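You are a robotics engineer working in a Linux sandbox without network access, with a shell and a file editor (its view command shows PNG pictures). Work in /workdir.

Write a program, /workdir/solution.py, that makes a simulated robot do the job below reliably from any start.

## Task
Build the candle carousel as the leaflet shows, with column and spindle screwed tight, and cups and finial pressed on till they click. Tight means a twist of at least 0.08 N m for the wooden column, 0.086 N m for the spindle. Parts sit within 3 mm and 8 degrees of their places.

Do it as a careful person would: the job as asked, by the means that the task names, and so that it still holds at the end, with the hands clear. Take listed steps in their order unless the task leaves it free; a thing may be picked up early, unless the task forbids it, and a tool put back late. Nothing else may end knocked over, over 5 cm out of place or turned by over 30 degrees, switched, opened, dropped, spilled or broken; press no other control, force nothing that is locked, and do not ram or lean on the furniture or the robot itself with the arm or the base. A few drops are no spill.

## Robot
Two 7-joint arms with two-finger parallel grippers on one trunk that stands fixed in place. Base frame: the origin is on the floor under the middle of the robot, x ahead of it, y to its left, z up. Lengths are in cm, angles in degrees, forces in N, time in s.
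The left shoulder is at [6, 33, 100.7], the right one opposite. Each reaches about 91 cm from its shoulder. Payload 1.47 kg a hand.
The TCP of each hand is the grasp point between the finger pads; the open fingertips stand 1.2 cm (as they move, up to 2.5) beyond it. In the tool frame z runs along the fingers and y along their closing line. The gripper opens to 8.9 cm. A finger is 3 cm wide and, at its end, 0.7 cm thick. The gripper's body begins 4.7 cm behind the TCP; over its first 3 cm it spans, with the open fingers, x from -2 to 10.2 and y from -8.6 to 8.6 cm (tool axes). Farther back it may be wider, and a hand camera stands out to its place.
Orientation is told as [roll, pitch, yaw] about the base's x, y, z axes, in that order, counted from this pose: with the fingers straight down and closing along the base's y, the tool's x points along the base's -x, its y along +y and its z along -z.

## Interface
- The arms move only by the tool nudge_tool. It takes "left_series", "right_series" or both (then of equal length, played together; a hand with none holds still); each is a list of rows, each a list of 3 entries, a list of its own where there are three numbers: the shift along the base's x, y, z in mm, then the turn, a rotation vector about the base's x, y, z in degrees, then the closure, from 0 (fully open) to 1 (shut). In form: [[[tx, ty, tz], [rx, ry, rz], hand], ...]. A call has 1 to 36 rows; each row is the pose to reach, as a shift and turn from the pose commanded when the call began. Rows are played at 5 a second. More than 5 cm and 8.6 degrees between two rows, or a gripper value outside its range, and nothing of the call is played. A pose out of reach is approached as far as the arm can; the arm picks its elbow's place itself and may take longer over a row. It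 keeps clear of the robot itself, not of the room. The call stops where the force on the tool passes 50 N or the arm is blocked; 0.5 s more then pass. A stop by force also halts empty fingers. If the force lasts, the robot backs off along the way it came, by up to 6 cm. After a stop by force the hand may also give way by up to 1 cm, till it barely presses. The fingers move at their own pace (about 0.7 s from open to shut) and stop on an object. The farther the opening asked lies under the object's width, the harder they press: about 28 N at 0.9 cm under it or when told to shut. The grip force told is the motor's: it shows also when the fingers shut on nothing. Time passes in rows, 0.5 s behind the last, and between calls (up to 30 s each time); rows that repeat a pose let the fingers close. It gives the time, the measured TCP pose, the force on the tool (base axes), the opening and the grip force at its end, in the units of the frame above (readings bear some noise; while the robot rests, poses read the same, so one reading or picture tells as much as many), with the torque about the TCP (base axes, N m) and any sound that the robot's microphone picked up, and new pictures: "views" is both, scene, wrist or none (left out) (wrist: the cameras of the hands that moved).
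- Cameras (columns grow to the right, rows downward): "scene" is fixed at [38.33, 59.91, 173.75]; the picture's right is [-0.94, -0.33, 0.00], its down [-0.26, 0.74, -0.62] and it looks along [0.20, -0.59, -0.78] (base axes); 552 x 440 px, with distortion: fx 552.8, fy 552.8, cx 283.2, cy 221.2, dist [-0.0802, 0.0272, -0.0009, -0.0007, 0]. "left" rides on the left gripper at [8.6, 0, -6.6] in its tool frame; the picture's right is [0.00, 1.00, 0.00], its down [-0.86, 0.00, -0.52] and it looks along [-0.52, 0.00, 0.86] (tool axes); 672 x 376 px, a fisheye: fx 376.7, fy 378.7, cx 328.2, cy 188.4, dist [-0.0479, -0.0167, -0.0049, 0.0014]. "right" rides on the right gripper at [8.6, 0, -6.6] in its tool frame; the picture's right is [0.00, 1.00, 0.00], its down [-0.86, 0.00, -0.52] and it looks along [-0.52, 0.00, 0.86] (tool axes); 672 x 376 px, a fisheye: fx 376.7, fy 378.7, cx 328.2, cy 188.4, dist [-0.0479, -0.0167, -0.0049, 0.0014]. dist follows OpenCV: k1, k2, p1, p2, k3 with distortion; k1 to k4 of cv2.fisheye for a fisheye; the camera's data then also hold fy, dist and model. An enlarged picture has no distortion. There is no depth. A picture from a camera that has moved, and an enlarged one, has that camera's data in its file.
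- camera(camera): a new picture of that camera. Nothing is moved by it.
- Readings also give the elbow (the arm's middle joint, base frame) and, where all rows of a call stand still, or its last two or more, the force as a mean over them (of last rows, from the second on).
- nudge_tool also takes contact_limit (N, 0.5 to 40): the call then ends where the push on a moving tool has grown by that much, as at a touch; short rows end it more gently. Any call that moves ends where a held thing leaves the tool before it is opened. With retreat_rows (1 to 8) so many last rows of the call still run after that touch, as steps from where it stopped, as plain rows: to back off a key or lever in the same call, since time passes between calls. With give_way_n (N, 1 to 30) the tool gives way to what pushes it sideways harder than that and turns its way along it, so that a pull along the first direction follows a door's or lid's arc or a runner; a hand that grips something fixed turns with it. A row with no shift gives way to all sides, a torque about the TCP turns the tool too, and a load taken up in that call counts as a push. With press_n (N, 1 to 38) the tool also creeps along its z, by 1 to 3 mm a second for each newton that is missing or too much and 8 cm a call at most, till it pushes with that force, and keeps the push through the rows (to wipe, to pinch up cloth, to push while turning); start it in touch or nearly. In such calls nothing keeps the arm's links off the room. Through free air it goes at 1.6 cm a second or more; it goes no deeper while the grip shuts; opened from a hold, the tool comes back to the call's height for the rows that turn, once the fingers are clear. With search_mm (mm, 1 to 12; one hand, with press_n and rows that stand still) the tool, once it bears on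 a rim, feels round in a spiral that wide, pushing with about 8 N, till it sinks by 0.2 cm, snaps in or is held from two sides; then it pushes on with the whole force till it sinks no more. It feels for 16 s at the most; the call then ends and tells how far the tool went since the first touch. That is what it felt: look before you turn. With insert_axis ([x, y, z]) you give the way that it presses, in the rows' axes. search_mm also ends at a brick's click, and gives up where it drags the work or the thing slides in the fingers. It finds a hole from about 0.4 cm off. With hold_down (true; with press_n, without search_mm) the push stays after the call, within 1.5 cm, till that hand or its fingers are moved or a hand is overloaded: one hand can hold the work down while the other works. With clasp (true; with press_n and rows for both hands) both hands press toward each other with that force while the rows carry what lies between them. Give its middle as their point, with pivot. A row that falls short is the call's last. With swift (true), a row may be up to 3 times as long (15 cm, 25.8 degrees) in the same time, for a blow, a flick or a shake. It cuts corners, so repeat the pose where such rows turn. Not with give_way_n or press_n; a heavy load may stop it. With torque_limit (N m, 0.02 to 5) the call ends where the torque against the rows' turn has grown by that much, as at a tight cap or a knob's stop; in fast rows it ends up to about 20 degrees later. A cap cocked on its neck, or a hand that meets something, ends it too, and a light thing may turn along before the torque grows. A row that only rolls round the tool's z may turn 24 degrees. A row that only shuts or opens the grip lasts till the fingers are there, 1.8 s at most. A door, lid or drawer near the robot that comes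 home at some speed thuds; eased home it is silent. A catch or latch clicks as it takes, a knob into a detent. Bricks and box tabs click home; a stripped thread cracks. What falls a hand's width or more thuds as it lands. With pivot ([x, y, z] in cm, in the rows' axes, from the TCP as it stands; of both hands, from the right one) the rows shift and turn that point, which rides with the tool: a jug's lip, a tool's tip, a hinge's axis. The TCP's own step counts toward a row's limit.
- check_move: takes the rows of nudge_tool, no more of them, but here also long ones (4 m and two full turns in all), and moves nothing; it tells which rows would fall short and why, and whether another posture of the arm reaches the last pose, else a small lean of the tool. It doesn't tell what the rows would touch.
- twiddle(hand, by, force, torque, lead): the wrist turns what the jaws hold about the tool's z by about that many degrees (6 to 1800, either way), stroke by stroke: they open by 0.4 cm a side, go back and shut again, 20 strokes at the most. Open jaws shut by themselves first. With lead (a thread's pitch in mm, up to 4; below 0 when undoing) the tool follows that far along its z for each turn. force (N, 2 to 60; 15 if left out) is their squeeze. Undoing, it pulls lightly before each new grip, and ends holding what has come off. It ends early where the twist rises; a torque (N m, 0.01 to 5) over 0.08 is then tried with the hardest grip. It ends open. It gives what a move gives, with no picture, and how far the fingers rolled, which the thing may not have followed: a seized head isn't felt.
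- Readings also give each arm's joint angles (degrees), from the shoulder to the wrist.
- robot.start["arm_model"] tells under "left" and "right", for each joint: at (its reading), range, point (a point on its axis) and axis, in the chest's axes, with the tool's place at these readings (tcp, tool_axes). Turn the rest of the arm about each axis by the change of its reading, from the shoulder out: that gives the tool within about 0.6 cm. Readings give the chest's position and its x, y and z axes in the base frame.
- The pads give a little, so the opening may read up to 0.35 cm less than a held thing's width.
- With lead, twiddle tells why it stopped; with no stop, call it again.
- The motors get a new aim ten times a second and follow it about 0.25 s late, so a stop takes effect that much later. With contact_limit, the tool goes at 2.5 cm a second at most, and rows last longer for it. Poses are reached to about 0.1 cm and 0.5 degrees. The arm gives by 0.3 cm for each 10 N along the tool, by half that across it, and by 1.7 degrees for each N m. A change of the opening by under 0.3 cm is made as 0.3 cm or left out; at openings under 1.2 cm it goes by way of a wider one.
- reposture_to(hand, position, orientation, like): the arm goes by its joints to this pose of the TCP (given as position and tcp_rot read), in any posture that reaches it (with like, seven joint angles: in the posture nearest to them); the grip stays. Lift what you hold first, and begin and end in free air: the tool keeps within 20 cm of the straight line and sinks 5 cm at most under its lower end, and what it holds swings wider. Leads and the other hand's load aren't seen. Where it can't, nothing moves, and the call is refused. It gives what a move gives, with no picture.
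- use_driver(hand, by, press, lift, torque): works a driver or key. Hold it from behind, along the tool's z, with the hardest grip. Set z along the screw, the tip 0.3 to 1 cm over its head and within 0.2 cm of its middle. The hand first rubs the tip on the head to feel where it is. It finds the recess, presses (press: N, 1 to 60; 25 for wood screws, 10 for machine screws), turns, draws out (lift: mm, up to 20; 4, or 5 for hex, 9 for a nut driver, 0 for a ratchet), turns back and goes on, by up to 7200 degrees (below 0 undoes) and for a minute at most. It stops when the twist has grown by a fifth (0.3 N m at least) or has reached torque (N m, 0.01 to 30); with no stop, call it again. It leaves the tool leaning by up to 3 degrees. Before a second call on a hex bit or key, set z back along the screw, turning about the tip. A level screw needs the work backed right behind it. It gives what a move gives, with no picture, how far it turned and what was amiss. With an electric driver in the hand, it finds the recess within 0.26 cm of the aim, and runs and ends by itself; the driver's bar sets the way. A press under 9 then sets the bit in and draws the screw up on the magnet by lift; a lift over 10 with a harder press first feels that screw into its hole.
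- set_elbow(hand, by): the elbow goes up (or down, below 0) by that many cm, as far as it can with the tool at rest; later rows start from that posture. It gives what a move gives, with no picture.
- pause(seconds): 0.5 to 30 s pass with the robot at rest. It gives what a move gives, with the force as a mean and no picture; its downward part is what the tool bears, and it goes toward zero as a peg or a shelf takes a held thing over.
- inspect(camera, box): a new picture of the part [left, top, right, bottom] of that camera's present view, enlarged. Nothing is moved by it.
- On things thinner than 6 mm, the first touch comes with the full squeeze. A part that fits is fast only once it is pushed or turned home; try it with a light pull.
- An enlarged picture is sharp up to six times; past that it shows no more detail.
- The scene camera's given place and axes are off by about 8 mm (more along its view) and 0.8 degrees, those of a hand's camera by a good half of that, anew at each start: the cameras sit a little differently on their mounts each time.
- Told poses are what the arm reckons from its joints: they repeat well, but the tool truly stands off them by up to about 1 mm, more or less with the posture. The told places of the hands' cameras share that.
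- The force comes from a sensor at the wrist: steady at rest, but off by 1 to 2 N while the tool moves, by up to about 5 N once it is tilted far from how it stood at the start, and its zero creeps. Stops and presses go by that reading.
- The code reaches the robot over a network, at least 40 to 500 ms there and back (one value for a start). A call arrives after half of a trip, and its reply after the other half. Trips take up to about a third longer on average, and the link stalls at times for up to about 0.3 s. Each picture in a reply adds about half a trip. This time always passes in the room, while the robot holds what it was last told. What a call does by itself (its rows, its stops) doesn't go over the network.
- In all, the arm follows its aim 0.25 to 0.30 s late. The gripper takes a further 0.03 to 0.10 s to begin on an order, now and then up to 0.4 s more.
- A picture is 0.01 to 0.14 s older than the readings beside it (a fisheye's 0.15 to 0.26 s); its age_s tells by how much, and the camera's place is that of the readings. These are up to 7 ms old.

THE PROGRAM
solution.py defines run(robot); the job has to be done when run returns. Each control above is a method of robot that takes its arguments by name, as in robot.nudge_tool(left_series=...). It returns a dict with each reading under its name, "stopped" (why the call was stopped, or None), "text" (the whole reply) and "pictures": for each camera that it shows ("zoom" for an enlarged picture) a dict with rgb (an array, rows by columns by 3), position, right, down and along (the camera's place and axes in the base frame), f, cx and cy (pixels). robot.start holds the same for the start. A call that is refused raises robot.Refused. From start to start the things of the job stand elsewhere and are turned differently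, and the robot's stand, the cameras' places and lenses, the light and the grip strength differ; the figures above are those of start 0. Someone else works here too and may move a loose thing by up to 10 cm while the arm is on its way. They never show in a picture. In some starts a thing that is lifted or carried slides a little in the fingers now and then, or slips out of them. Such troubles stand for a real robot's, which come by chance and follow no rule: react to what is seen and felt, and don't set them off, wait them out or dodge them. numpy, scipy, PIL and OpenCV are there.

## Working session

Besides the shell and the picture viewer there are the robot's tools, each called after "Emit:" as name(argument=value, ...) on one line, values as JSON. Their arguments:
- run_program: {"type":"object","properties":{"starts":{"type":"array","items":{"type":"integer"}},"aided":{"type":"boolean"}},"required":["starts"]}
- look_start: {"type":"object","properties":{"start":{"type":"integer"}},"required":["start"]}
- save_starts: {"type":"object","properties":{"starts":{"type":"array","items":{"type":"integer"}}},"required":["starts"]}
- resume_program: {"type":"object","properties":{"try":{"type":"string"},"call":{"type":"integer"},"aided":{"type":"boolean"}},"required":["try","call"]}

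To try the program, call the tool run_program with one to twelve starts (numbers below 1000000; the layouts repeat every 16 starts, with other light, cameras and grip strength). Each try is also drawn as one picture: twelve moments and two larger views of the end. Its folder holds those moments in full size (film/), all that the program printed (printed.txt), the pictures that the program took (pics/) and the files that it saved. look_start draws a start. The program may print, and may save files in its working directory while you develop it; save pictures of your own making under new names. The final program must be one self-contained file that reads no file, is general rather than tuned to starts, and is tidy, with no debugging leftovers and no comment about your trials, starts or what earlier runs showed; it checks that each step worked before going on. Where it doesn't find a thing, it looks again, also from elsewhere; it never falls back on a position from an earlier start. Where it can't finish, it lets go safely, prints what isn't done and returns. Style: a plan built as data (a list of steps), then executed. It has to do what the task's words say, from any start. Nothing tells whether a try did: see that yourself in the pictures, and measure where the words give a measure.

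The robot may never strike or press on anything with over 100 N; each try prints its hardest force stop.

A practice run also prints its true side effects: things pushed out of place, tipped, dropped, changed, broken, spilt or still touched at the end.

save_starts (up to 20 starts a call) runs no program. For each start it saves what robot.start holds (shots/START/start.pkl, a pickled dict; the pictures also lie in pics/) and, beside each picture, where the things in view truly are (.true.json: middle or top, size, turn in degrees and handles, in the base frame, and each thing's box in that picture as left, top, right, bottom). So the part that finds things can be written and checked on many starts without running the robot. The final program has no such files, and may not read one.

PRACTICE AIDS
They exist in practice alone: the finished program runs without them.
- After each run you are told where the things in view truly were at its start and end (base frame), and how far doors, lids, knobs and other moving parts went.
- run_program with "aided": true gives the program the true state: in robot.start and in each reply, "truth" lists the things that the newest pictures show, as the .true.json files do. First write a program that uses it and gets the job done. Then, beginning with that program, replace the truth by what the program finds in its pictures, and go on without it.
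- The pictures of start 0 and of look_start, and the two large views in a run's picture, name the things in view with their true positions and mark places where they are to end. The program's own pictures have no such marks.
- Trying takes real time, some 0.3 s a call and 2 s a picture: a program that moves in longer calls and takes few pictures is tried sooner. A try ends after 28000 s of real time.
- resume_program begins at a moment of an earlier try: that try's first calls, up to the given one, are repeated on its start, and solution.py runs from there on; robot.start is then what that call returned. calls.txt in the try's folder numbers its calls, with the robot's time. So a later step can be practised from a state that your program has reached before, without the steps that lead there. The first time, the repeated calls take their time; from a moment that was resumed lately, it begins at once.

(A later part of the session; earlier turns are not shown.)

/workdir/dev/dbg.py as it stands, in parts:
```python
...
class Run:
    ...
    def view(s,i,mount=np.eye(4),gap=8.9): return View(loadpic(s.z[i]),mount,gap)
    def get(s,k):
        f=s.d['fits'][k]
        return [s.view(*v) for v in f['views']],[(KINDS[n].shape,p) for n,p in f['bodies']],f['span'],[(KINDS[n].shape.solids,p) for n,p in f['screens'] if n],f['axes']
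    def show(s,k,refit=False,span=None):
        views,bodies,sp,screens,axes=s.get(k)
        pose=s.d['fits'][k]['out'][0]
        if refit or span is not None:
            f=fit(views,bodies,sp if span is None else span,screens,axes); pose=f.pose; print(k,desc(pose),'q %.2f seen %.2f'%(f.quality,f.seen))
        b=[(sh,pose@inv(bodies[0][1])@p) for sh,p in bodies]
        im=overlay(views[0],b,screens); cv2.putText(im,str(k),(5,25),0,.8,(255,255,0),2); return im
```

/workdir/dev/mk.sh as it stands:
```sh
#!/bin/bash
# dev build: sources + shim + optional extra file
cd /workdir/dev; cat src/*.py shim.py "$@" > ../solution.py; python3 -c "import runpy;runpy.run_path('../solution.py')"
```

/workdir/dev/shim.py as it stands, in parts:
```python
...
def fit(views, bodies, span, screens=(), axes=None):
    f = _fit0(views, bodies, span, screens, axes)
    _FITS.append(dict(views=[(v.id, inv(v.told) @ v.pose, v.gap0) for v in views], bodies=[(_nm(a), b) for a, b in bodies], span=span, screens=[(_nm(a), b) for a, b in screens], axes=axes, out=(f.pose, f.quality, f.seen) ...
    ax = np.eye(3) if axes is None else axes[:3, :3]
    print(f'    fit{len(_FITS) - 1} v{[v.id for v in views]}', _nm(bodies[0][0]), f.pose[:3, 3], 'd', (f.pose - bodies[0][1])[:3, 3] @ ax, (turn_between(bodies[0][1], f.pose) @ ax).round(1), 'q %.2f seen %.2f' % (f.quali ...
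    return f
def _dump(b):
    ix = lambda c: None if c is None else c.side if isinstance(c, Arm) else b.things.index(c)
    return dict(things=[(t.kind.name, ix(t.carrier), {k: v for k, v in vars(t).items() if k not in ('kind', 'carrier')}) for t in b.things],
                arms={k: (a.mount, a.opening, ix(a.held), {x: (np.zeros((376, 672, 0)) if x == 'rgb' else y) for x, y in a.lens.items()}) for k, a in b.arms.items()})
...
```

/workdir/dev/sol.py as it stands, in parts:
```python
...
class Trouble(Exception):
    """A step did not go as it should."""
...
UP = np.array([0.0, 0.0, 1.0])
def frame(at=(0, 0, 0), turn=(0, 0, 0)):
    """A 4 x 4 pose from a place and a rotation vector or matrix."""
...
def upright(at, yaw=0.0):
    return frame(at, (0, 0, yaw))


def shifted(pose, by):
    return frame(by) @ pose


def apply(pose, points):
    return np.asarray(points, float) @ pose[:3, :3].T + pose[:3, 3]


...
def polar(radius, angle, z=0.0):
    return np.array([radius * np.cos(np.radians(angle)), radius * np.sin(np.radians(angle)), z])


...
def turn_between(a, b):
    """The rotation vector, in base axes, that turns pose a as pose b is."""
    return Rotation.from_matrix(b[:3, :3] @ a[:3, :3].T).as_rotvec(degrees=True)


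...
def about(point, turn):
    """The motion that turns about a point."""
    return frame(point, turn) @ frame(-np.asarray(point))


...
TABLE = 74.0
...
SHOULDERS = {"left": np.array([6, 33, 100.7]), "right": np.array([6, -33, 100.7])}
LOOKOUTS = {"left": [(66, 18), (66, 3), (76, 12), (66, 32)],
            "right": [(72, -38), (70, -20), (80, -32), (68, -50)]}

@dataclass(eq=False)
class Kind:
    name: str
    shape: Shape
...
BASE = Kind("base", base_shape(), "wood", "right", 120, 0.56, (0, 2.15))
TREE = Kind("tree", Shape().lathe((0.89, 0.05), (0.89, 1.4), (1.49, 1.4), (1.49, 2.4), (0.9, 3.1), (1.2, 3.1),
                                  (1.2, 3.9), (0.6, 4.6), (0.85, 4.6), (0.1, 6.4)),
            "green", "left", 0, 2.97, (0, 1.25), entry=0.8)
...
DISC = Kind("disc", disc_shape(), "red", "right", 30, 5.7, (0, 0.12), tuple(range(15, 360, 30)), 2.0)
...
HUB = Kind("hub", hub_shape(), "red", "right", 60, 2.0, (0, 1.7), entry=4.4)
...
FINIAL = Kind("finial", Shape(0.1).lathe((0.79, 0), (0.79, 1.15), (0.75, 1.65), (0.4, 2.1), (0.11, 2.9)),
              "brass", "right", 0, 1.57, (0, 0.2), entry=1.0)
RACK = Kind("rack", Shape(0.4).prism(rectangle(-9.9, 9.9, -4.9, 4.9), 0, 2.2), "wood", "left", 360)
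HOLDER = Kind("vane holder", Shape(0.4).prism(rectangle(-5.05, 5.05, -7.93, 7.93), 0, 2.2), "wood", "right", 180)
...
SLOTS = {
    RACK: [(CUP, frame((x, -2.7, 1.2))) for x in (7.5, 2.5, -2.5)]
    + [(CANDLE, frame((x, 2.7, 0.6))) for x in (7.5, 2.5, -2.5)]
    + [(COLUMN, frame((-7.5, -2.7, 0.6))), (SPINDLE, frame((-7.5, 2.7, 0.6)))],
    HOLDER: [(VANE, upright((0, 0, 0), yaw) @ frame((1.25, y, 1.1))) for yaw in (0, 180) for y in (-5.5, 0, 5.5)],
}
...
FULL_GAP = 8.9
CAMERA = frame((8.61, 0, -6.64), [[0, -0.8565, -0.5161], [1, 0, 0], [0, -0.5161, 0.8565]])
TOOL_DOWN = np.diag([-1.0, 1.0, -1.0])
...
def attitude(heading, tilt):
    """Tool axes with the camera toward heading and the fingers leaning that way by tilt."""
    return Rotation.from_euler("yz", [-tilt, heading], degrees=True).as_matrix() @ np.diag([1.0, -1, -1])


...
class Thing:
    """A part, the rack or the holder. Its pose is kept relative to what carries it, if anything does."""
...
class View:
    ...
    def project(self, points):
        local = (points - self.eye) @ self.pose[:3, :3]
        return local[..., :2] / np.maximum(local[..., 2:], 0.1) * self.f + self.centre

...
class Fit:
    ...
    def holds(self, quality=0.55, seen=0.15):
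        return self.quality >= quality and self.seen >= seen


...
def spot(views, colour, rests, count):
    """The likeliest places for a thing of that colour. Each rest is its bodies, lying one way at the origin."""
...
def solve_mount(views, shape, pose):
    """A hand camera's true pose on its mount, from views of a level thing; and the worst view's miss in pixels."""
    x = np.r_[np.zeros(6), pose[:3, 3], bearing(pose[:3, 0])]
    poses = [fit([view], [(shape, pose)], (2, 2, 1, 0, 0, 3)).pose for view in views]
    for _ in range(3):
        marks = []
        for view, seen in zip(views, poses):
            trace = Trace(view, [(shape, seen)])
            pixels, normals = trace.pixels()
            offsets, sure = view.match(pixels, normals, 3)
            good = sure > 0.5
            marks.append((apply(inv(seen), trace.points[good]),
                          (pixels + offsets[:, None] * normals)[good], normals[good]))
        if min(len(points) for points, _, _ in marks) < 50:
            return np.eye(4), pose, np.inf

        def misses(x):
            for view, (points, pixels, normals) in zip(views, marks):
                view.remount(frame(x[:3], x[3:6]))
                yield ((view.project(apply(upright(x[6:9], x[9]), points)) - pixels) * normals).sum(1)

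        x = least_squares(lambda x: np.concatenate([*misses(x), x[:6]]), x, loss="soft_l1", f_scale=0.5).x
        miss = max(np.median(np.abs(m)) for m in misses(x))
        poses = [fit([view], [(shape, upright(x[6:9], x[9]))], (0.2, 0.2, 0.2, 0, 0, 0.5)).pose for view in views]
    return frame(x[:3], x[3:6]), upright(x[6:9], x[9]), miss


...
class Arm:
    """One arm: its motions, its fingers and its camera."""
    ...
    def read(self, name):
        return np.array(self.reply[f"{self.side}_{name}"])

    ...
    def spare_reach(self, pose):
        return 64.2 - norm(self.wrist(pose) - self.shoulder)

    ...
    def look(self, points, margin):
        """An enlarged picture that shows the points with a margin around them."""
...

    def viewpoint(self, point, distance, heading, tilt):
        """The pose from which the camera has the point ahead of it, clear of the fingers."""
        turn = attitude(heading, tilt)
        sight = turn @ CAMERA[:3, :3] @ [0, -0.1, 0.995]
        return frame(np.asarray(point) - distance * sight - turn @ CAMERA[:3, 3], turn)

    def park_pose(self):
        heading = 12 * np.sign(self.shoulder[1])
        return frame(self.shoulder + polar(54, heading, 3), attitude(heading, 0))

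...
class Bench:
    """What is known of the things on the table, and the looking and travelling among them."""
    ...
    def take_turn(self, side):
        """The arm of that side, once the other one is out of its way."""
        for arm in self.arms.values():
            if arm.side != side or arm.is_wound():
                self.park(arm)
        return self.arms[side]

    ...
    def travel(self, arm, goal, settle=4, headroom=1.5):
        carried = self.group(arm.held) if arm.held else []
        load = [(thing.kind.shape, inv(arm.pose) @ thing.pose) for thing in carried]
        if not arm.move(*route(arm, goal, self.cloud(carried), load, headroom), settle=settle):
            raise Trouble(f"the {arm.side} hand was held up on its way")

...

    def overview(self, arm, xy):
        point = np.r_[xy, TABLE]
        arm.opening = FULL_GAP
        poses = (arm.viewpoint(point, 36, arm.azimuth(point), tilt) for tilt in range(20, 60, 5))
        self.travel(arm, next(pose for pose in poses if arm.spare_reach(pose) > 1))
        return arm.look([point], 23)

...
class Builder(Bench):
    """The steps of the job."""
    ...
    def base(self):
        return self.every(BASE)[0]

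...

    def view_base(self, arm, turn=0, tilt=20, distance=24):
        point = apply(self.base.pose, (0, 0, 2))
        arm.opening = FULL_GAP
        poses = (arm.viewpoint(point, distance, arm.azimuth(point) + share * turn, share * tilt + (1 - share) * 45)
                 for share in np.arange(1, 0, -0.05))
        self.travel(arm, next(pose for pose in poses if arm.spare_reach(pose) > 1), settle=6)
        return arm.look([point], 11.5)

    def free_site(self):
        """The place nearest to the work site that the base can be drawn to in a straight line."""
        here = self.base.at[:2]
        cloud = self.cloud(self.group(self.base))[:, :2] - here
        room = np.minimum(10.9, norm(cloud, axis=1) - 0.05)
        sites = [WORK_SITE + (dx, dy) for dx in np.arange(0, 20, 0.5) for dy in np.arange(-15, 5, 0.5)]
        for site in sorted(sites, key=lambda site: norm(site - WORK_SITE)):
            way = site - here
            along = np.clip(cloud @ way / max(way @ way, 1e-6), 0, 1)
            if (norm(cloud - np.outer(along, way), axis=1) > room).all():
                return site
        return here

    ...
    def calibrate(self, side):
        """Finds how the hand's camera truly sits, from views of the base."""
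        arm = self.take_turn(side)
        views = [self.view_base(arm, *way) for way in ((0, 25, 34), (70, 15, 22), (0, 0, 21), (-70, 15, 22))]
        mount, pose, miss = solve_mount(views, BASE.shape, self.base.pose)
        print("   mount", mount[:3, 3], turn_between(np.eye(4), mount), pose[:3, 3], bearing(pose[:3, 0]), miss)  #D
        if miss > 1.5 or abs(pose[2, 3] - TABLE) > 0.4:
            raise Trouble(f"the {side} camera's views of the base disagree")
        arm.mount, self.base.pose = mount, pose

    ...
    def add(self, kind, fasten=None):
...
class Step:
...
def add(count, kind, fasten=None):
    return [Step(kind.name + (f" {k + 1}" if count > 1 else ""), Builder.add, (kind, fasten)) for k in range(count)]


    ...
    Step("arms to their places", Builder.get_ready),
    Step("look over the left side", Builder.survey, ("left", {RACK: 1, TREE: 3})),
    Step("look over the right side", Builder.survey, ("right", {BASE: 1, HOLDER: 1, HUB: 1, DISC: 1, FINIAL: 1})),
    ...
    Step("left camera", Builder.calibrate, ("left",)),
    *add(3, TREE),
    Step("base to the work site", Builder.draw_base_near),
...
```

View /workdir/pics/m.png

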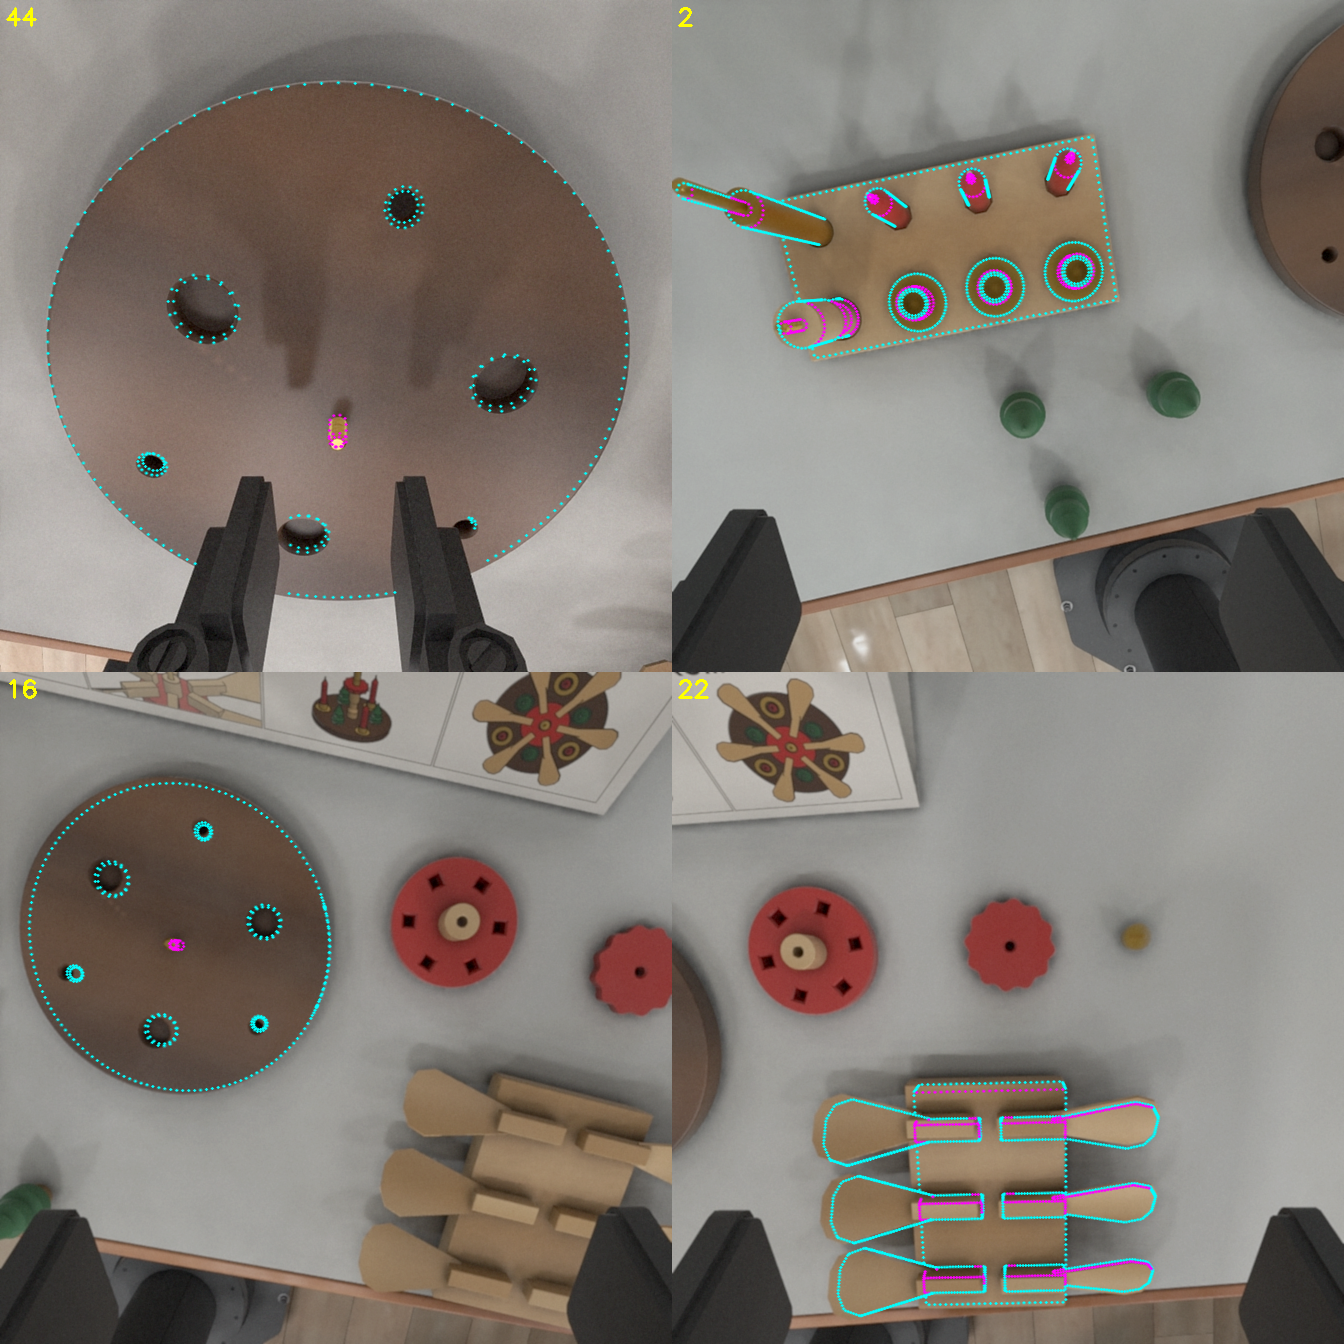

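```bash
cd /workdir && python3 - <<'EOF'
import json,glob,collections
S=collections.defaultdict(set)
for s in range(16):
    for f in glob.glob(f'shots/{s}/pics/*.true.json'):
        d=json.load(open(f))
        L=d if isinstance(d,list) else d.get('things',d)
        for t in L:
            S[t['name'].rstrip('0123456789 _')].add(json.dumps(t.get('size'))+str((t.get('middle') or t.get('top'))[2]))
for k,v in S.items(): print(k,list(v)[:5],len(v))
EOF
cd dev; python3 - <<'EOF'
from dbg import *
for n,ks in (('009_start9',(16,22,32,36,40,2,10,12)),('009_start0',(16,22,32,36,40,2,10,44)),('009_start13',(2,10,12))):
    r=Run(n); print(n)
    for k in ks:
        sp=list(r.d['fits'][k]['span']); sp[2]=1.2
        t=time.time(); r.show(k,span=sp); print('   ',r.d['fits'][k]['bodies'][0][0],round(time.time()-t,2))
EOF
```

```text
009_start9
16 [72.185 -9.425 74.996  0.    -0.    -4.972] q 0.78 seen 1.00
    base 0.19
22 [ 59.682 -35.749  75.283   0.     -0.     87.103] q 0.83 seen 0.92
    vane holder 0.17
32 [ 76.838 -26.151  74.687  -0.     -0.    -22.621] q 0.68 seen 1.00
    hub 0.13
36 [ 76.201 -38.363  74.578  -0.     -0.     -9.106] q 0.69 seen 1.00
    disc 0.09
40 [ 76.154 -46.574  74.062  -0.      0.     -0.   ] q 0.82 seen 1.00
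    finial 0.09
2 [ 75.719  18.523  74.803  -0.      0.    -74.63 ] q 0.71 seen 0.86
    rack 0.31
10 [53.921 -0.669 74.196  0.     0.     0.   ] q 0.86 seen 1.00
    tree 0.1
12 [63.04   6.447 74.095  0.     0.    -0.   ] q 0.69 seen 1.00
    tree 0.11
009_start0
16 [70.094 -8.23  73.828 -0.    -0.     2.458] q 0.79 seen 1.00
    base 0.16
22 [ 60.906 -37.72   74.181   0.      0.     98.795] q 0.84 seen 0.93
    vane holder 0.18
32 [ 73.918 -25.675  73.87   -0.     -0.    -27.338] q 0.80 seen 1.00
    hub 0.13
36 [ 81.93  -35.102  73.805   0.     -0.     -0.008] q 0.74 seen 1.00
    disc 0.1
40 [ 88.714 -40.828  73.747  -0.     -0.     -0.   ] q 0.65 seen 1.00
    finial 0.11
2 [ 72.364  20.375  74.572  -0.      0.    -93.018] q 0.72 seen 0.86
    rack 0.3
10 [53.846 16.925 74.114  0.     0.     0.   ] q 0.87 seen 1.00
    tree 0.11
44 [70.257 -8.17  74.17  -0.     0.     2.545] q 0.81 seen 0.85
    base 0.12
009_start13
2 [ 69.39   16.318  75.201  -0.     -0.    -91.693] q 0.74 seen 0.86
    rack 0.27
10 [54.024 -5.386 74.51  -0.    -0.    -0.   ] q 0.88 seen 1.00
    tree 0.1
12 [57.913  6.87  74.537 -0.    -0.    -0.   ] q 0.86 seen 1.00
    tree 0.1Traceback (most recent call last):
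  File "<stdin>", line 8, in <module>
TypeError: 'NoneType' object is not subscriptable
```

```bash
cd /workdir && python3 - <<'EOF'
import json,glob,collections
S=collections.defaultdict(set)
print(open(glob.glob('shots/9/pics/*scene.true.json')[0]).read()[:1200])
EOF
cat tab.py; python3 tab.py | head -40 | cut -c1-250
```

```text
{"time_s": 0.0, "things": [{"name": "carousel base", "centre": [72.6, -9.2, 75.6], "size": [19.0, 19.0, 3.2], "yaw": -95.0, "tilt": 0, "foot_top_z": [74.0, 77.2], "box": [281, 194, 360, 256]}, {"name": "slim candle", "centre": [80.0, 10.8, 78.4], "size": [1.4, 1.4, 7.6], "yaw": -75.0, "tilt": 0, "foot_top_z": [74.6, 82.2], "box": [318, 143, 325, 165]}, {"name": "wooden tree", "centre": [53.5, -1.6, 77.2], "size": [3.0, 3.0, 6.4], "yaw": -104.0, "tilt": 0, "foot_top_z": [74.0, 80.4], "box": [230, 201, 243, 222]}, {"name": "slim candle", "centre": [78.6, 15.6, 78.4], "size": [1.4, 1.4, 7.6], "yaw": -75.0, "tilt": 0, "foot_top_z": [74.6, 82.2], "box": [308, 133, 314, 155]}, {"name": "wooden tree", "centre": [62.6, 5.3, 77.2], "size": [3.0, 3.0, 6.4], "yaw": -66.0, "tilt": 0, "foot_top_z": [74.0, 80.4], "box": [259, 175, 271, 196]}, {"name": "slim candle", "centre": [77.3, 20.5, 78.4], "size": [1.4, 1.4, 7.6], "yaw": -75.0, "tilt": 0, "foot_top_z": [74.6, 82.2], "box": [299, 123, 304, 146]}, {"name": "wooden tree", "centre": [60.5, 14.9, 77.2], "size": [3.0, 3.0, 6.4], "yaw": -105.0, "tilt": 0, "foot_top_z": [74.0, 80.4], "box": [243, 153, 254, 174]}, {"name": "scalloped disc", "centre
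import json,pickle
for s in range(16):
    seen={}
    for c in ['scene','left','right']:
        d=json.load(open(f'shots/{s}/pics/000_{c}.true.json'))
        for t in d['things']:
            seen[(t['name'],tuple(t.get('centre',t.get('top',[]))))]=t
    st=pickle.load(open(f'shots/{s}/start.pkl','rb'))
    print('---',s,st['left_position'],st['right_position'],st['chest position'],st['pictures']['scene']['position'],st['pictures']['scene']['f'],st['pictures']['left']['f'])
    for k in sorted(seen):
        t=seen[k]
        if s<2 or t['name'] not in('vane','slim candle'):print('  ',t['name'],t.get('centre'),t['size'] if s<2 else '',t['yaw'],t['foot_top_z'] if s<2 else '',{a:b for a,b in t.items() if a not in('name','centre','size','yaw','tilt','foot_top_z','box')} or '')
--- 0 [39.49, 54.95, 106.02] [43.69, -23.96, 98.75] [-0.01, 0.01, 100.68] [ 38.33  59.91 173.75] 552.8 376.7
   candle cup [69.5, 13.0, 76.6] [3.6, 3.6, 2.8] -93.0 [75.2, 78.0] 
   carousel base [70.4, -8.4, 75.6] [19.0, 19.0, 3.2] -88.0 [74.0, 77.2] 
   scalloped disc [82.1, -35.3, 74.4] [5.8, 5.8, 0.9] -90.0 [74.0, 74.9] 
   slim candle [74.9, 12.8, 78.4] [1.4, 1.4, 7.6] -93.0 [74.6, 82.2] 
   slim candle [75.1, 17.7, 78.4] [1.4, 1.4, 7.6] -93.0 [74.6, 82.2] 
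   slim candle [75.4, 22.7, 78.4] [1.4, 1.4, 7.6] -93.0 [74.6, 82.2] 
   vane [54.8, -32.9, 76.6] [10.2, 3.9, 2.9] 99.0 [75.1, 78.0] 
   vane [56.6, -44.4, 76.6] [10.2, 3.9, 2.9] -81.0 [75.1, 78.0] 
   vane [60.3, -32.1, 76.6] [10.2, 3.9, 2.9] 99.0 [75.1, 78.0] 
   vane [62.1, -43.5, 76.6] [10.2, 3.9, 2.9] -81.0 [75.1, 78.0] 
   vane [65.7, -31.2, 76.6] [10.2, 3.9, 2.9] 99.0 [75.1, 78.0] 
   vane [67.5, -42.7, 76.6] [10.2, 3.9, 2.9] -81.0 [75.1, 78.0] 
   vane hub [74.1, -25.7, 75.7] [7.8, 7.8, 3.4] -88.0 [74.0, 77.4] 
   wooden tree [54.3, 17.0, 77.2] [3.0, 3.0, 6.4] -115.0 [74.0, 80.4] 
   wooden tree [60.4, 8.6, 77.2] [3.0, 3.0, 6.4] -83.0 [74.0, 80.4] 
   wooden tree [61.5, 18.3, 77.2] [3.0, 3.0, 6.4] -76.0 [74.0, 80.4] 
--- 1 [49.49, 60.83, 100.26] [38.3, -26.0, 106.02] [-0.02, -0.0, 100.7] [ 59.51 -78.87 151.84] 430.2 376.7
   candle cup [66.7, 11.7, 76.6] [3.6, 3.6, 2.8] -90.0 [75.2, 78.0] 
   carousel base [73.0, -7.2, 75.6] [19.0, 19.0, 3.2] -88.0 [74.0, 77.2] 
   scalloped disc [78.2, -40.5, 74.4] [5.8, 5.8, 0.9] -115.0 [74.0, 74.9] 
   slim candle [72.0, 16.8, 78.4] [1.4, 1.4, 7.6] -90.0 [74.6, 82.2] 
   slim candle [72.0, 21.8, 78.4] [1.4, 1.4, 7.6] -90.0 [74.6, 82.2] 
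   slim candle [72.1, 11.8, 78.4] [1.4, 1.4, 7.6] -90.0 [74.6, 82.2] 
   vane [53.9, -39.7, 76.6] [10.2, 3.9, 2.9] -111.0 [75.1, 78.0] 
   vane [58.1, -28.8, 76.6] [10.2, 3.9, 2.9] 69.0 [75.1, 78.0] 
   vane [59.0, -41.6, 76.6] [10.2, 3.9, 2.9] -111.0 [75.1, 78.0] 
   vane [63.2, -30.8, 76.6] [10.2, 3.9, 2.9] 69.0 [75.1, 78.0] 
   vane [64.1, -43.6, 76.6] [10.2, 3.9, 2.9] -111.0 [75.1, 78.0] 
   vane [68.3, -32.8, 76.6] [10.2, 3.9, 2.9] 69.0 [75.1, 78.0] 
   vane hub [78.3, -26.9, 75.7] [7.8, 7.8, 3.4] -75.0 [74.0, 77.4] 
   wooden tree [54.0, 12.9, 77.2] [3.0, 3.0, 6.4] -103.0 [74.0, 80.4] 
   wooden tree [54.4, 5.1, 77.2] [3.0, 3.0, 6.4] -110.0 [74.0, 80.4] 
   wooden tree [59.4, 24.4, 77.2] [3.0, 3.0, 6.4] -115.0 [74.0, 80.4] 
--- 2 [39.78, 54.45, 106.04] [38.39, -25.85, 105.87] [-0.0, -0.0, 100.72] [ 15.55  43.14 173.5 ] 552.8 376.7
   candle cup [68.2, 11.9, 76.6]  -109.0  
   carousel base [68.6, -8.0, 75.6]  -112.0  
   scalloped disc [74.5, -40.2, 74.4]  -77.0  
   vane hub [78.2, -26.4, 75.7]  -99.0  
   wooden tree [56.2, 21.0, 77.2]  -61.0  
```

```bash
cd /workdir/dev && python3 - <<'EOF'
import re
def sub(f,a,b,cnt=1):
    s=open(f).read(); assert a in s,(f,a); open(f,'w').write(s.replace(a,b,cnt))
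open('ed.py','w').write('''def sub(f,a,b,cnt=1):
    import glob
    f=glob.glob('/workdir/dev/src/'+f+'*')[0] if f[0].isdigit() else '/workdir/dev/'+f
    s=open(f).read(); assert a in s,(f,a); open(f,'w').write(s.replace(a,b,cnt))
def between(f,a,b,new):
    """replace from the start of a up to the start of b (or the end)"""
    import glob
    f=glob.glob('/workdir/dev/src/'+f+'*')[0] if f[0].isdigit() else '/workdir/dev/'+f
    s=open(f).read(); i=s.index(a); j=s.index(b,i+1) if b else len(s); open(f,'w').write(s[:i]+new+s[j:])
''')
from ed import *
sub('20',"frame((8.61, 0, -6.64), [[0, -0.8565, -0.5161], [1, 0, 0], [0, -0.5161, 0.8565]])","frame((8.635, 0, -6.62), [[0, -0.855804, -0.5173], [1, 0, 0], [0, -0.5173, 0.855804]])")
between('40',"    def viewpoint(","    def park_pose",'''    def viewpoint(self, point, distance, turn, tilt):
        """A pose from which the camera has the point ahead, clear of the fingers; it leans as its reach demands."""
        azimuth = self.azimuth(point)
        axes = attitude(azimuth + turn, tilt)
        sight = axes @ CAMERA[:3, :3] @ [0, -0.1, 0.995]
        pose = frame(point - distance * sight - axes @ CAMERA[:3, 3], axes)
        for lean in range(0, 50, 2):
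            leaning = about(point, polar(lean, azimuth - 90)) @ pose
            if self.spare_reach(leaning) > 1.5:
                return leaning
        raise Trouble(f"the {self.side} camera can't get near enough")

''')
between('60',"    def overview(",None,'''    def view_from(self, arm, point, margin, distance=36, turn=0, tilt=20):
        arm.opening = FULL_GAP
        self.travel(arm, arm.viewpoint(np.asarray(point, float), distance, turn, tilt), settle=5)
        return arm.look([point], margin)

    def detect(self, views, kind, count):
        """Poses of things of a kind that stand free on the table: those that two views show, and those that one does."""
        turns = np.arange(0, kind.repeat or 1, 10)
        rests = [[(kind.shape, pose)] + [(part.shape, pose @ slot) for part, slot in SLOTS.get(kind, ())]
                 for pose in (upright(TABLE * UP, yaw) for yaw in (turns if kind in SLOTS else [0]))]
        slack = 2.0 if kind is BASE else 0.4
        sure, unsure = [], []
        for bodies in spot(views, kind.colour, rests, count + 4):
            at = bodies[0][1][:3, 3]
            near = sorted(views, key=lambda view: norm(view.project(at) - view.size / 2))[:2]
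            first = fit(near[:1], bodies, (1.5, 1.5, slack, 0, 0, 8 if kind in SLOTS else kind.repeat / 2))
            if not first.holds(0.55, 0.3) or abs(first.pose[2, 3] - TABLE) > 1.5 * slack:
                continue
            bodies = [(shape, first.pose @ inv(bodies[0][1]) @ pose) for shape, pose in bodies]
            second = fit(near[1:], bodies, (slack, slack, 0.1, 0, 0, min(kind.repeat, 2)))
            print("   detect", kind.name, first.pose[:3, 3].round(2), (second.pose - first.pose)[:3, 3].round(2), round(first.quality, 2), round(first.seen, 2), round(second.quality, 2), round(second.seen, 2))  #D
            if second.seen < 0.1:
                unsure.append(first.pose)
            elif second.quality > 0.45 and norm((first.pose - second.pose)[:, 3]) < 1.5 * slack:
                sure.append(first)
        poses = []
        for found in sorted(sure, key=lambda found: -found.quality):
            if all(norm((found.pose - pose)[:, 3]) > 2 for pose in poses):
                poses.append(found.pose)
        return poses[:count], unsure

    def survey(self, side, wanted, lookouts):
        """Looks over the table, from more places if need be, for so many things of each kind."""
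        arm = self.take_turn(side)
        wanted, lookouts, views = dict(wanted), list(lookouts), []
        while wanted and lookouts and len(views) < 8:
            views.append(self.view_from(arm, (*lookouts.pop(0), TABLE), 23))
            for kind, count in list(wanted.items()) if len(views) > 1 else ():
                poses, unsure = self.detect(views, kind, count)
                if len(poses) < count:
                    lookouts[:0] = [pose[:2, 3] for pose in unsure[:1]]
                    continue
                del wanted[kind]
                for pose in poses:
                    thing = Thing(kind, shifted(pose, (TABLE - pose[2, 3]) * UP))
                    self.things += [thing] + [Thing(part, slot, thing) for part, slot in SLOTS.get(kind, ())]
        if wanted:
            raise Trouble("not found: " + ", ".join(kind.name for kind in wanted))


''')
between('20',"LOOKOUTS =","\n\n@dataclass",'''MIDDLE = [(69, -16), (69, -6), (66, 6), (76, -10)]
LEFT_SIDE = [(64, 3), (66, 18), (76, 12), (66, 32), (58, -6)]
RIGHT_SIDE = [(72, -24), (72, -40), (80, -32), (68, -50)]
''')
between('70',"    def view_base(","    def free_site","")
sub('70',"views = [self.view_base(arm, *way) for way in ((0, 25, 34), (70, 15, 22), (0, 0, 21), (-70, 15, 22))]",
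"""views = [self.view_from(arm, apply(self.base.pose, (0, 0, 2)), 12, *way)
                 for way in ((34, 0, 30), (23, 70, 15), (23, 0, 0), (23, -70, 15))]""")
between('70','    Step("look over the left','    *add(3, TREE)','''    Step("find the base", Builder.survey, ("right", {BASE: 1}, MIDDLE)),
    Step("right camera", Builder.calibrate, ("right",)),
    Step("find the right side's parts", Builder.survey, ("right", {HOLDER: 1, HUB: 1, DISC: 1, FINIAL: 1}, RIGHT_SIDE)),
    Step("left camera", Builder.calibrate, ("left",)),
    Step("find the left side's parts", Builder.survey, ("left", {RACK: 1, TREE: 3}, LEFT_SIDE)),
    Step("base within reach", Builder.draw_base_near),
''')
sub('35',"(2, 2, 1, 0, 0, 3)","(2.5, 2.5, 2, 0, 0, 3)")
sub('shim.py',"    print(f'    fit{len","    if not _QUIET: print(f'    fit{len")
sub('shim.py',"def _dump(b):",'''_QUIET = []
_det0, _look0 = Bench.detect, Arm.look
def _det(s, *a, **k):
    _QUIET.append(1)
    try: return _det0(s, *a, **k)
    finally: _QUIET.pop()
Bench.detect = _det
def _look(s, *a, **k):
    aim, read = s.aim, s.pose
    v = _look0(s, *a, **k)
    print(f'    look v{v.id} cam-aim', (v.tool - aim)[:3, 3], turn_between(aim, v.tool), 'cam-read', (v.tool - read)[:3, 3], turn_between(read, v.tool), 'grain %.1f' % v.grain)
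    return v
Arm.look = _look
def _dump(b):''')
EOF
./mk.sh; cat > /workdir/lg <<'EOF'
#!/bin/bash
# lg run [from-pattern] [width]
d=$(ls -d /workdir/runs/$1 | tail -1); grep -v '^ *$' $d/printed.txt | sed -n "/${2:-.}/,\$p" | sed 's/, /,/g; s/  */ /g; s/\[ /[/g; s/ \]/]/g' | cut -c1-${3:-220}
EOF
chmod +x /workdir/lg
```

```text
(no output)
```

Emit:
run_program(starts=[0,9,13])

```text
start 0: the program ran to its end; ended at 343 s after 145 calls; force stops 0; side effects: carousel column is still touched; picture: runs/010_start0/film.png
truly, at the start (base frame, cm): carousel base middle [70.4, -8.4, 75.6], turned -88.0 degrees; slim candle middle [74.9, 12.8, 78.4], turned -93.0 degrees; wooden tree middle [60.4, 8.6, 77.2], turned -83.0 degrees; slim candle middle [75.1, 17.7, 78.4], turned -93.0 degrees; wooden tree middle [54.3, 17.0, 77.2], turned -115.0 degrees; slim candle middle [75.4, 22.7, 78.4], turned -93.0 degrees; wooden tree middle [61.5, 18.3, 77.2], turned -76.0 degrees; scalloped disc middle [82.1, -35.3, 74.4], turned -90.0 degrees; vane hub middle [74.1, -25.7, 75.7], turned -88.0 degrees; vane middle [56.6, -44.4, 76.6], turned -81.0 degrees; vane middle [62.1, -43.5, 76.6], turned -81.0 degrees; vane middle [67.5, -42.7, 76.6], turned -81.0 degrees; vane middle [54.8, -32.9, 76.6], turned 99.0 degrees; vane middle [60.3, -32.1, 76.6], turned 99.0 degrees; vane middle [65.7, -31.2, 76.6], turned 99.0 degrees; candle cup middle [69.5, 13.0, 76.6], turned -93.0 degrees
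truly, at the end (base frame, cm): carousel base middle [60.2, -3.0, 75.6], turned -88.0 degrees; slim candle middle [74.9, 12.8, 78.4], turned -93.0 degrees; wooden tree middle [54.5, -3.2, 78.4], turned -36.0 degrees; slim candle middle [75.1, 17.7, 78.4], turned -93.0 degrees; wooden tree middle [62.8, 1.9, 78.4], turned -128.0 degrees; slim candle middle [75.4, 22.7, 78.4], turned -93.0 degrees; wooden tree middle [63.2, -7.8, 78.4], turned -99.0 degrees; scalloped disc middle [82.1, -35.3, 74.4], turned -90.0 degrees; vane hub middle [74.1, -25.7, 75.7], turned -88.0 degrees; vane middle [56.6, -44.4, 76.6], turned -81.0 degrees; vane middle [62.1, -43.5, 76.6], turned -81.0 degrees; vane middle [67.5, -42.7, 76.6], turned -81.0 degrees; vane middle [54.8, -32.9, 76.6], turned 99.0 degrees; vane middle [60.3, -32.1, 76.6], turned 99.0 degrees; vane middle [65.7, -31.2, 76.6], turned 99.0 degrees; candle cup middle [67.1, -2.7, 76.9], turned -178.0 degrees

start 9: the program ran to its end; ended at 92 s after 35 calls; force stops 0; side effects: none; picture: runs/010_start9/film.png
truly, at the start (base frame, cm): carousel base middle [72.6, -9.2, 75.6], turned -95.0 degrees; slim candle middle [80.0, 10.8, 78.4], turned -75.0 degrees; wooden tree middle [53.5, -1.6, 77.2], turned -104.0 degrees; slim candle middle [78.6, 15.6, 78.4], turned -75.0 degrees; wooden tree middle [62.6, 5.3, 77.2], turned -66.0 degrees; slim candle middle [77.3, 20.5, 78.4], turned -75.0 degrees; wooden tree middle [60.5, 14.9, 77.2], turned -105.0 degrees; scalloped disc middle [76.5, -38.2, 74.4], turned -100.0 degrees; vane hub middle [77.1, -25.8, 75.7], turned -83.0 degrees; vane middle [54.2, -41.0, 76.6], turned -93.0 degrees; vane middle [59.7, -41.3, 76.6], turned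 -93.0 degrees; vane middle [65.2, -41.6, 76.6], turned -93.0 degrees; vane middle [54.9, -29.4, 76.6], turned 87.0 degrees; vane middle [60.4, -29.7, 76.6], turned 87.0 degrees; vane middle [65.9, -30.0, 76.6], turned 87.0 degrees; candle cup middle [74.8, 9.4, 76.6], turned -75.0 degrees
truly, at the end (base frame, cm): carousel base middle [72.6, -9.2, 75.6], turned -95.0 degrees; slim candle middle [80.0, 10.8, 78.4], turned -75.0 degrees; wooden tree middle [53.5, -1.6, 77.2], turned -104.0 degrees; wooden tree middle [62.6, 5.3, 77.2], turned -66.0 degrees; wooden tree middle [60.5, 14.9, 77.2], turned -105.0 degrees; scalloped disc middle [76.5, -38.2, 74.4], turned -100.0 degrees; vane hub middle [77.1, -25.8, 75.7], turned -83.0 degrees; vane middle [54.2, -41.0, 76.6], turned -93.0 degrees; vane middle [59.7, -41.3, 76.6], turned -93.0 degrees; vane middle [65.2, -41.6, 76.6], turned -93.0 degrees; vane middle [54.9, -29.4, 76.6], turned 87.0 degrees; vane middle [60.4, -29.7, 76.6], turned 87.0 degrees; vane middle [65.9, -30.0, 76.6], turned 87.0 degrees; candle cup middle [74.8, 9.4, 76.6], turned -75.0 degrees; candle cup middle [73.4, 14.2, 76.6], turned -75.0 degrees; spindle middle [76.0, 25.3, 82.2], turned -75.0 degrees

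start 13: the program ran to its end; ended at 402 s after 150 calls; force stops 0; side effects: carousel column is still touched; picture: runs/010_start13/film.png
truly, at the start (base frame, cm): carousel base middle [71.0, -9.5, 75.6], turned -90.0 degrees; slim candle middle [72.1, 9.3, 78.4], turned -92.0 degrees; wooden tree middle [54.7, -4.6, 77.2], turned -70.0 degrees; slim candle middle [72.4, 14.3, 78.4], turned -92.0 degrees; wooden tree middle [58.7, 7.4, 77.2], turned -93.0 degrees; slim candle middle [72.6, 19.3, 78.4], turned -92.0 degrees; wooden tree middle [60.9, 13.7, 77.2], turned -98.0 degrees; scalloped disc middle [78.7, -36.7, 74.4], turned -93.0 degrees; vane hub middle [78.0, -26.4, 75.7], turned -85.0 degrees; vane middle [55.2, -42.1, 76.6], turned -90.0 degrees; vane middle [60.7, -42.1, 76.6], turned -90.0 degrees; vane middle [66.2, -42.0, 76.6], turned -90.0 degrees; vane middle [55.2, -30.5, 76.6], turned 90.0 degrees; vane middle [60.7, -30.5, 76.6], turned 90.0 degrees; vane middle [66.2, -30.4, 76.6], turned 90.0 degrees; candle cup middle [66.8, 9.5, 76.6], turned -92.0 degrees
truly, at the end (base frame, cm): carousel base middle [60.1, -3.5, 75.6], turned -90.0 degrees; slim candle middle [72.2, 9.3, 78.4], turned -92.0 degrees; wooden tree middle [63.0, 1.4, 78.4], turned -100.0 degrees; slim candle middle [72.4, 14.3, 78.4], turned -92.0 degrees; wooden tree middle [54.6, -3.4, 78.4], turned -92.0 degrees; slim candle middle [72.6, 19.3, 78.4], turned -92.0 degrees; wooden tree middle [62.9, -8.3, 78.4], turned -113.0 degrees; scalloped disc middle [78.7, -36.7, 74.4], turned -93.0 degrees; vane hub middle [78.0, -26.4, 75.7], turned -85.0 degrees; vane middle [55.2, -42.1, 76.6], turned -90.0 degrees; vane middle [60.7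, -42.1, 76.6], turned -90.0 degrees; vane middle [66.2, -42.0, 76.6], turned -90.0 degrees; vane middle [55.2, -30.5, 76.6], turned 90.0 degrees; vane middle [60.7, -30.5, 76.6], turned 90.0 degrees; vane middle [66.2, -30.4, 76.6], turned 90.0 degrees; candle cup middle [67.1, -3.5, 76.4], turned 179.0 degrees
```

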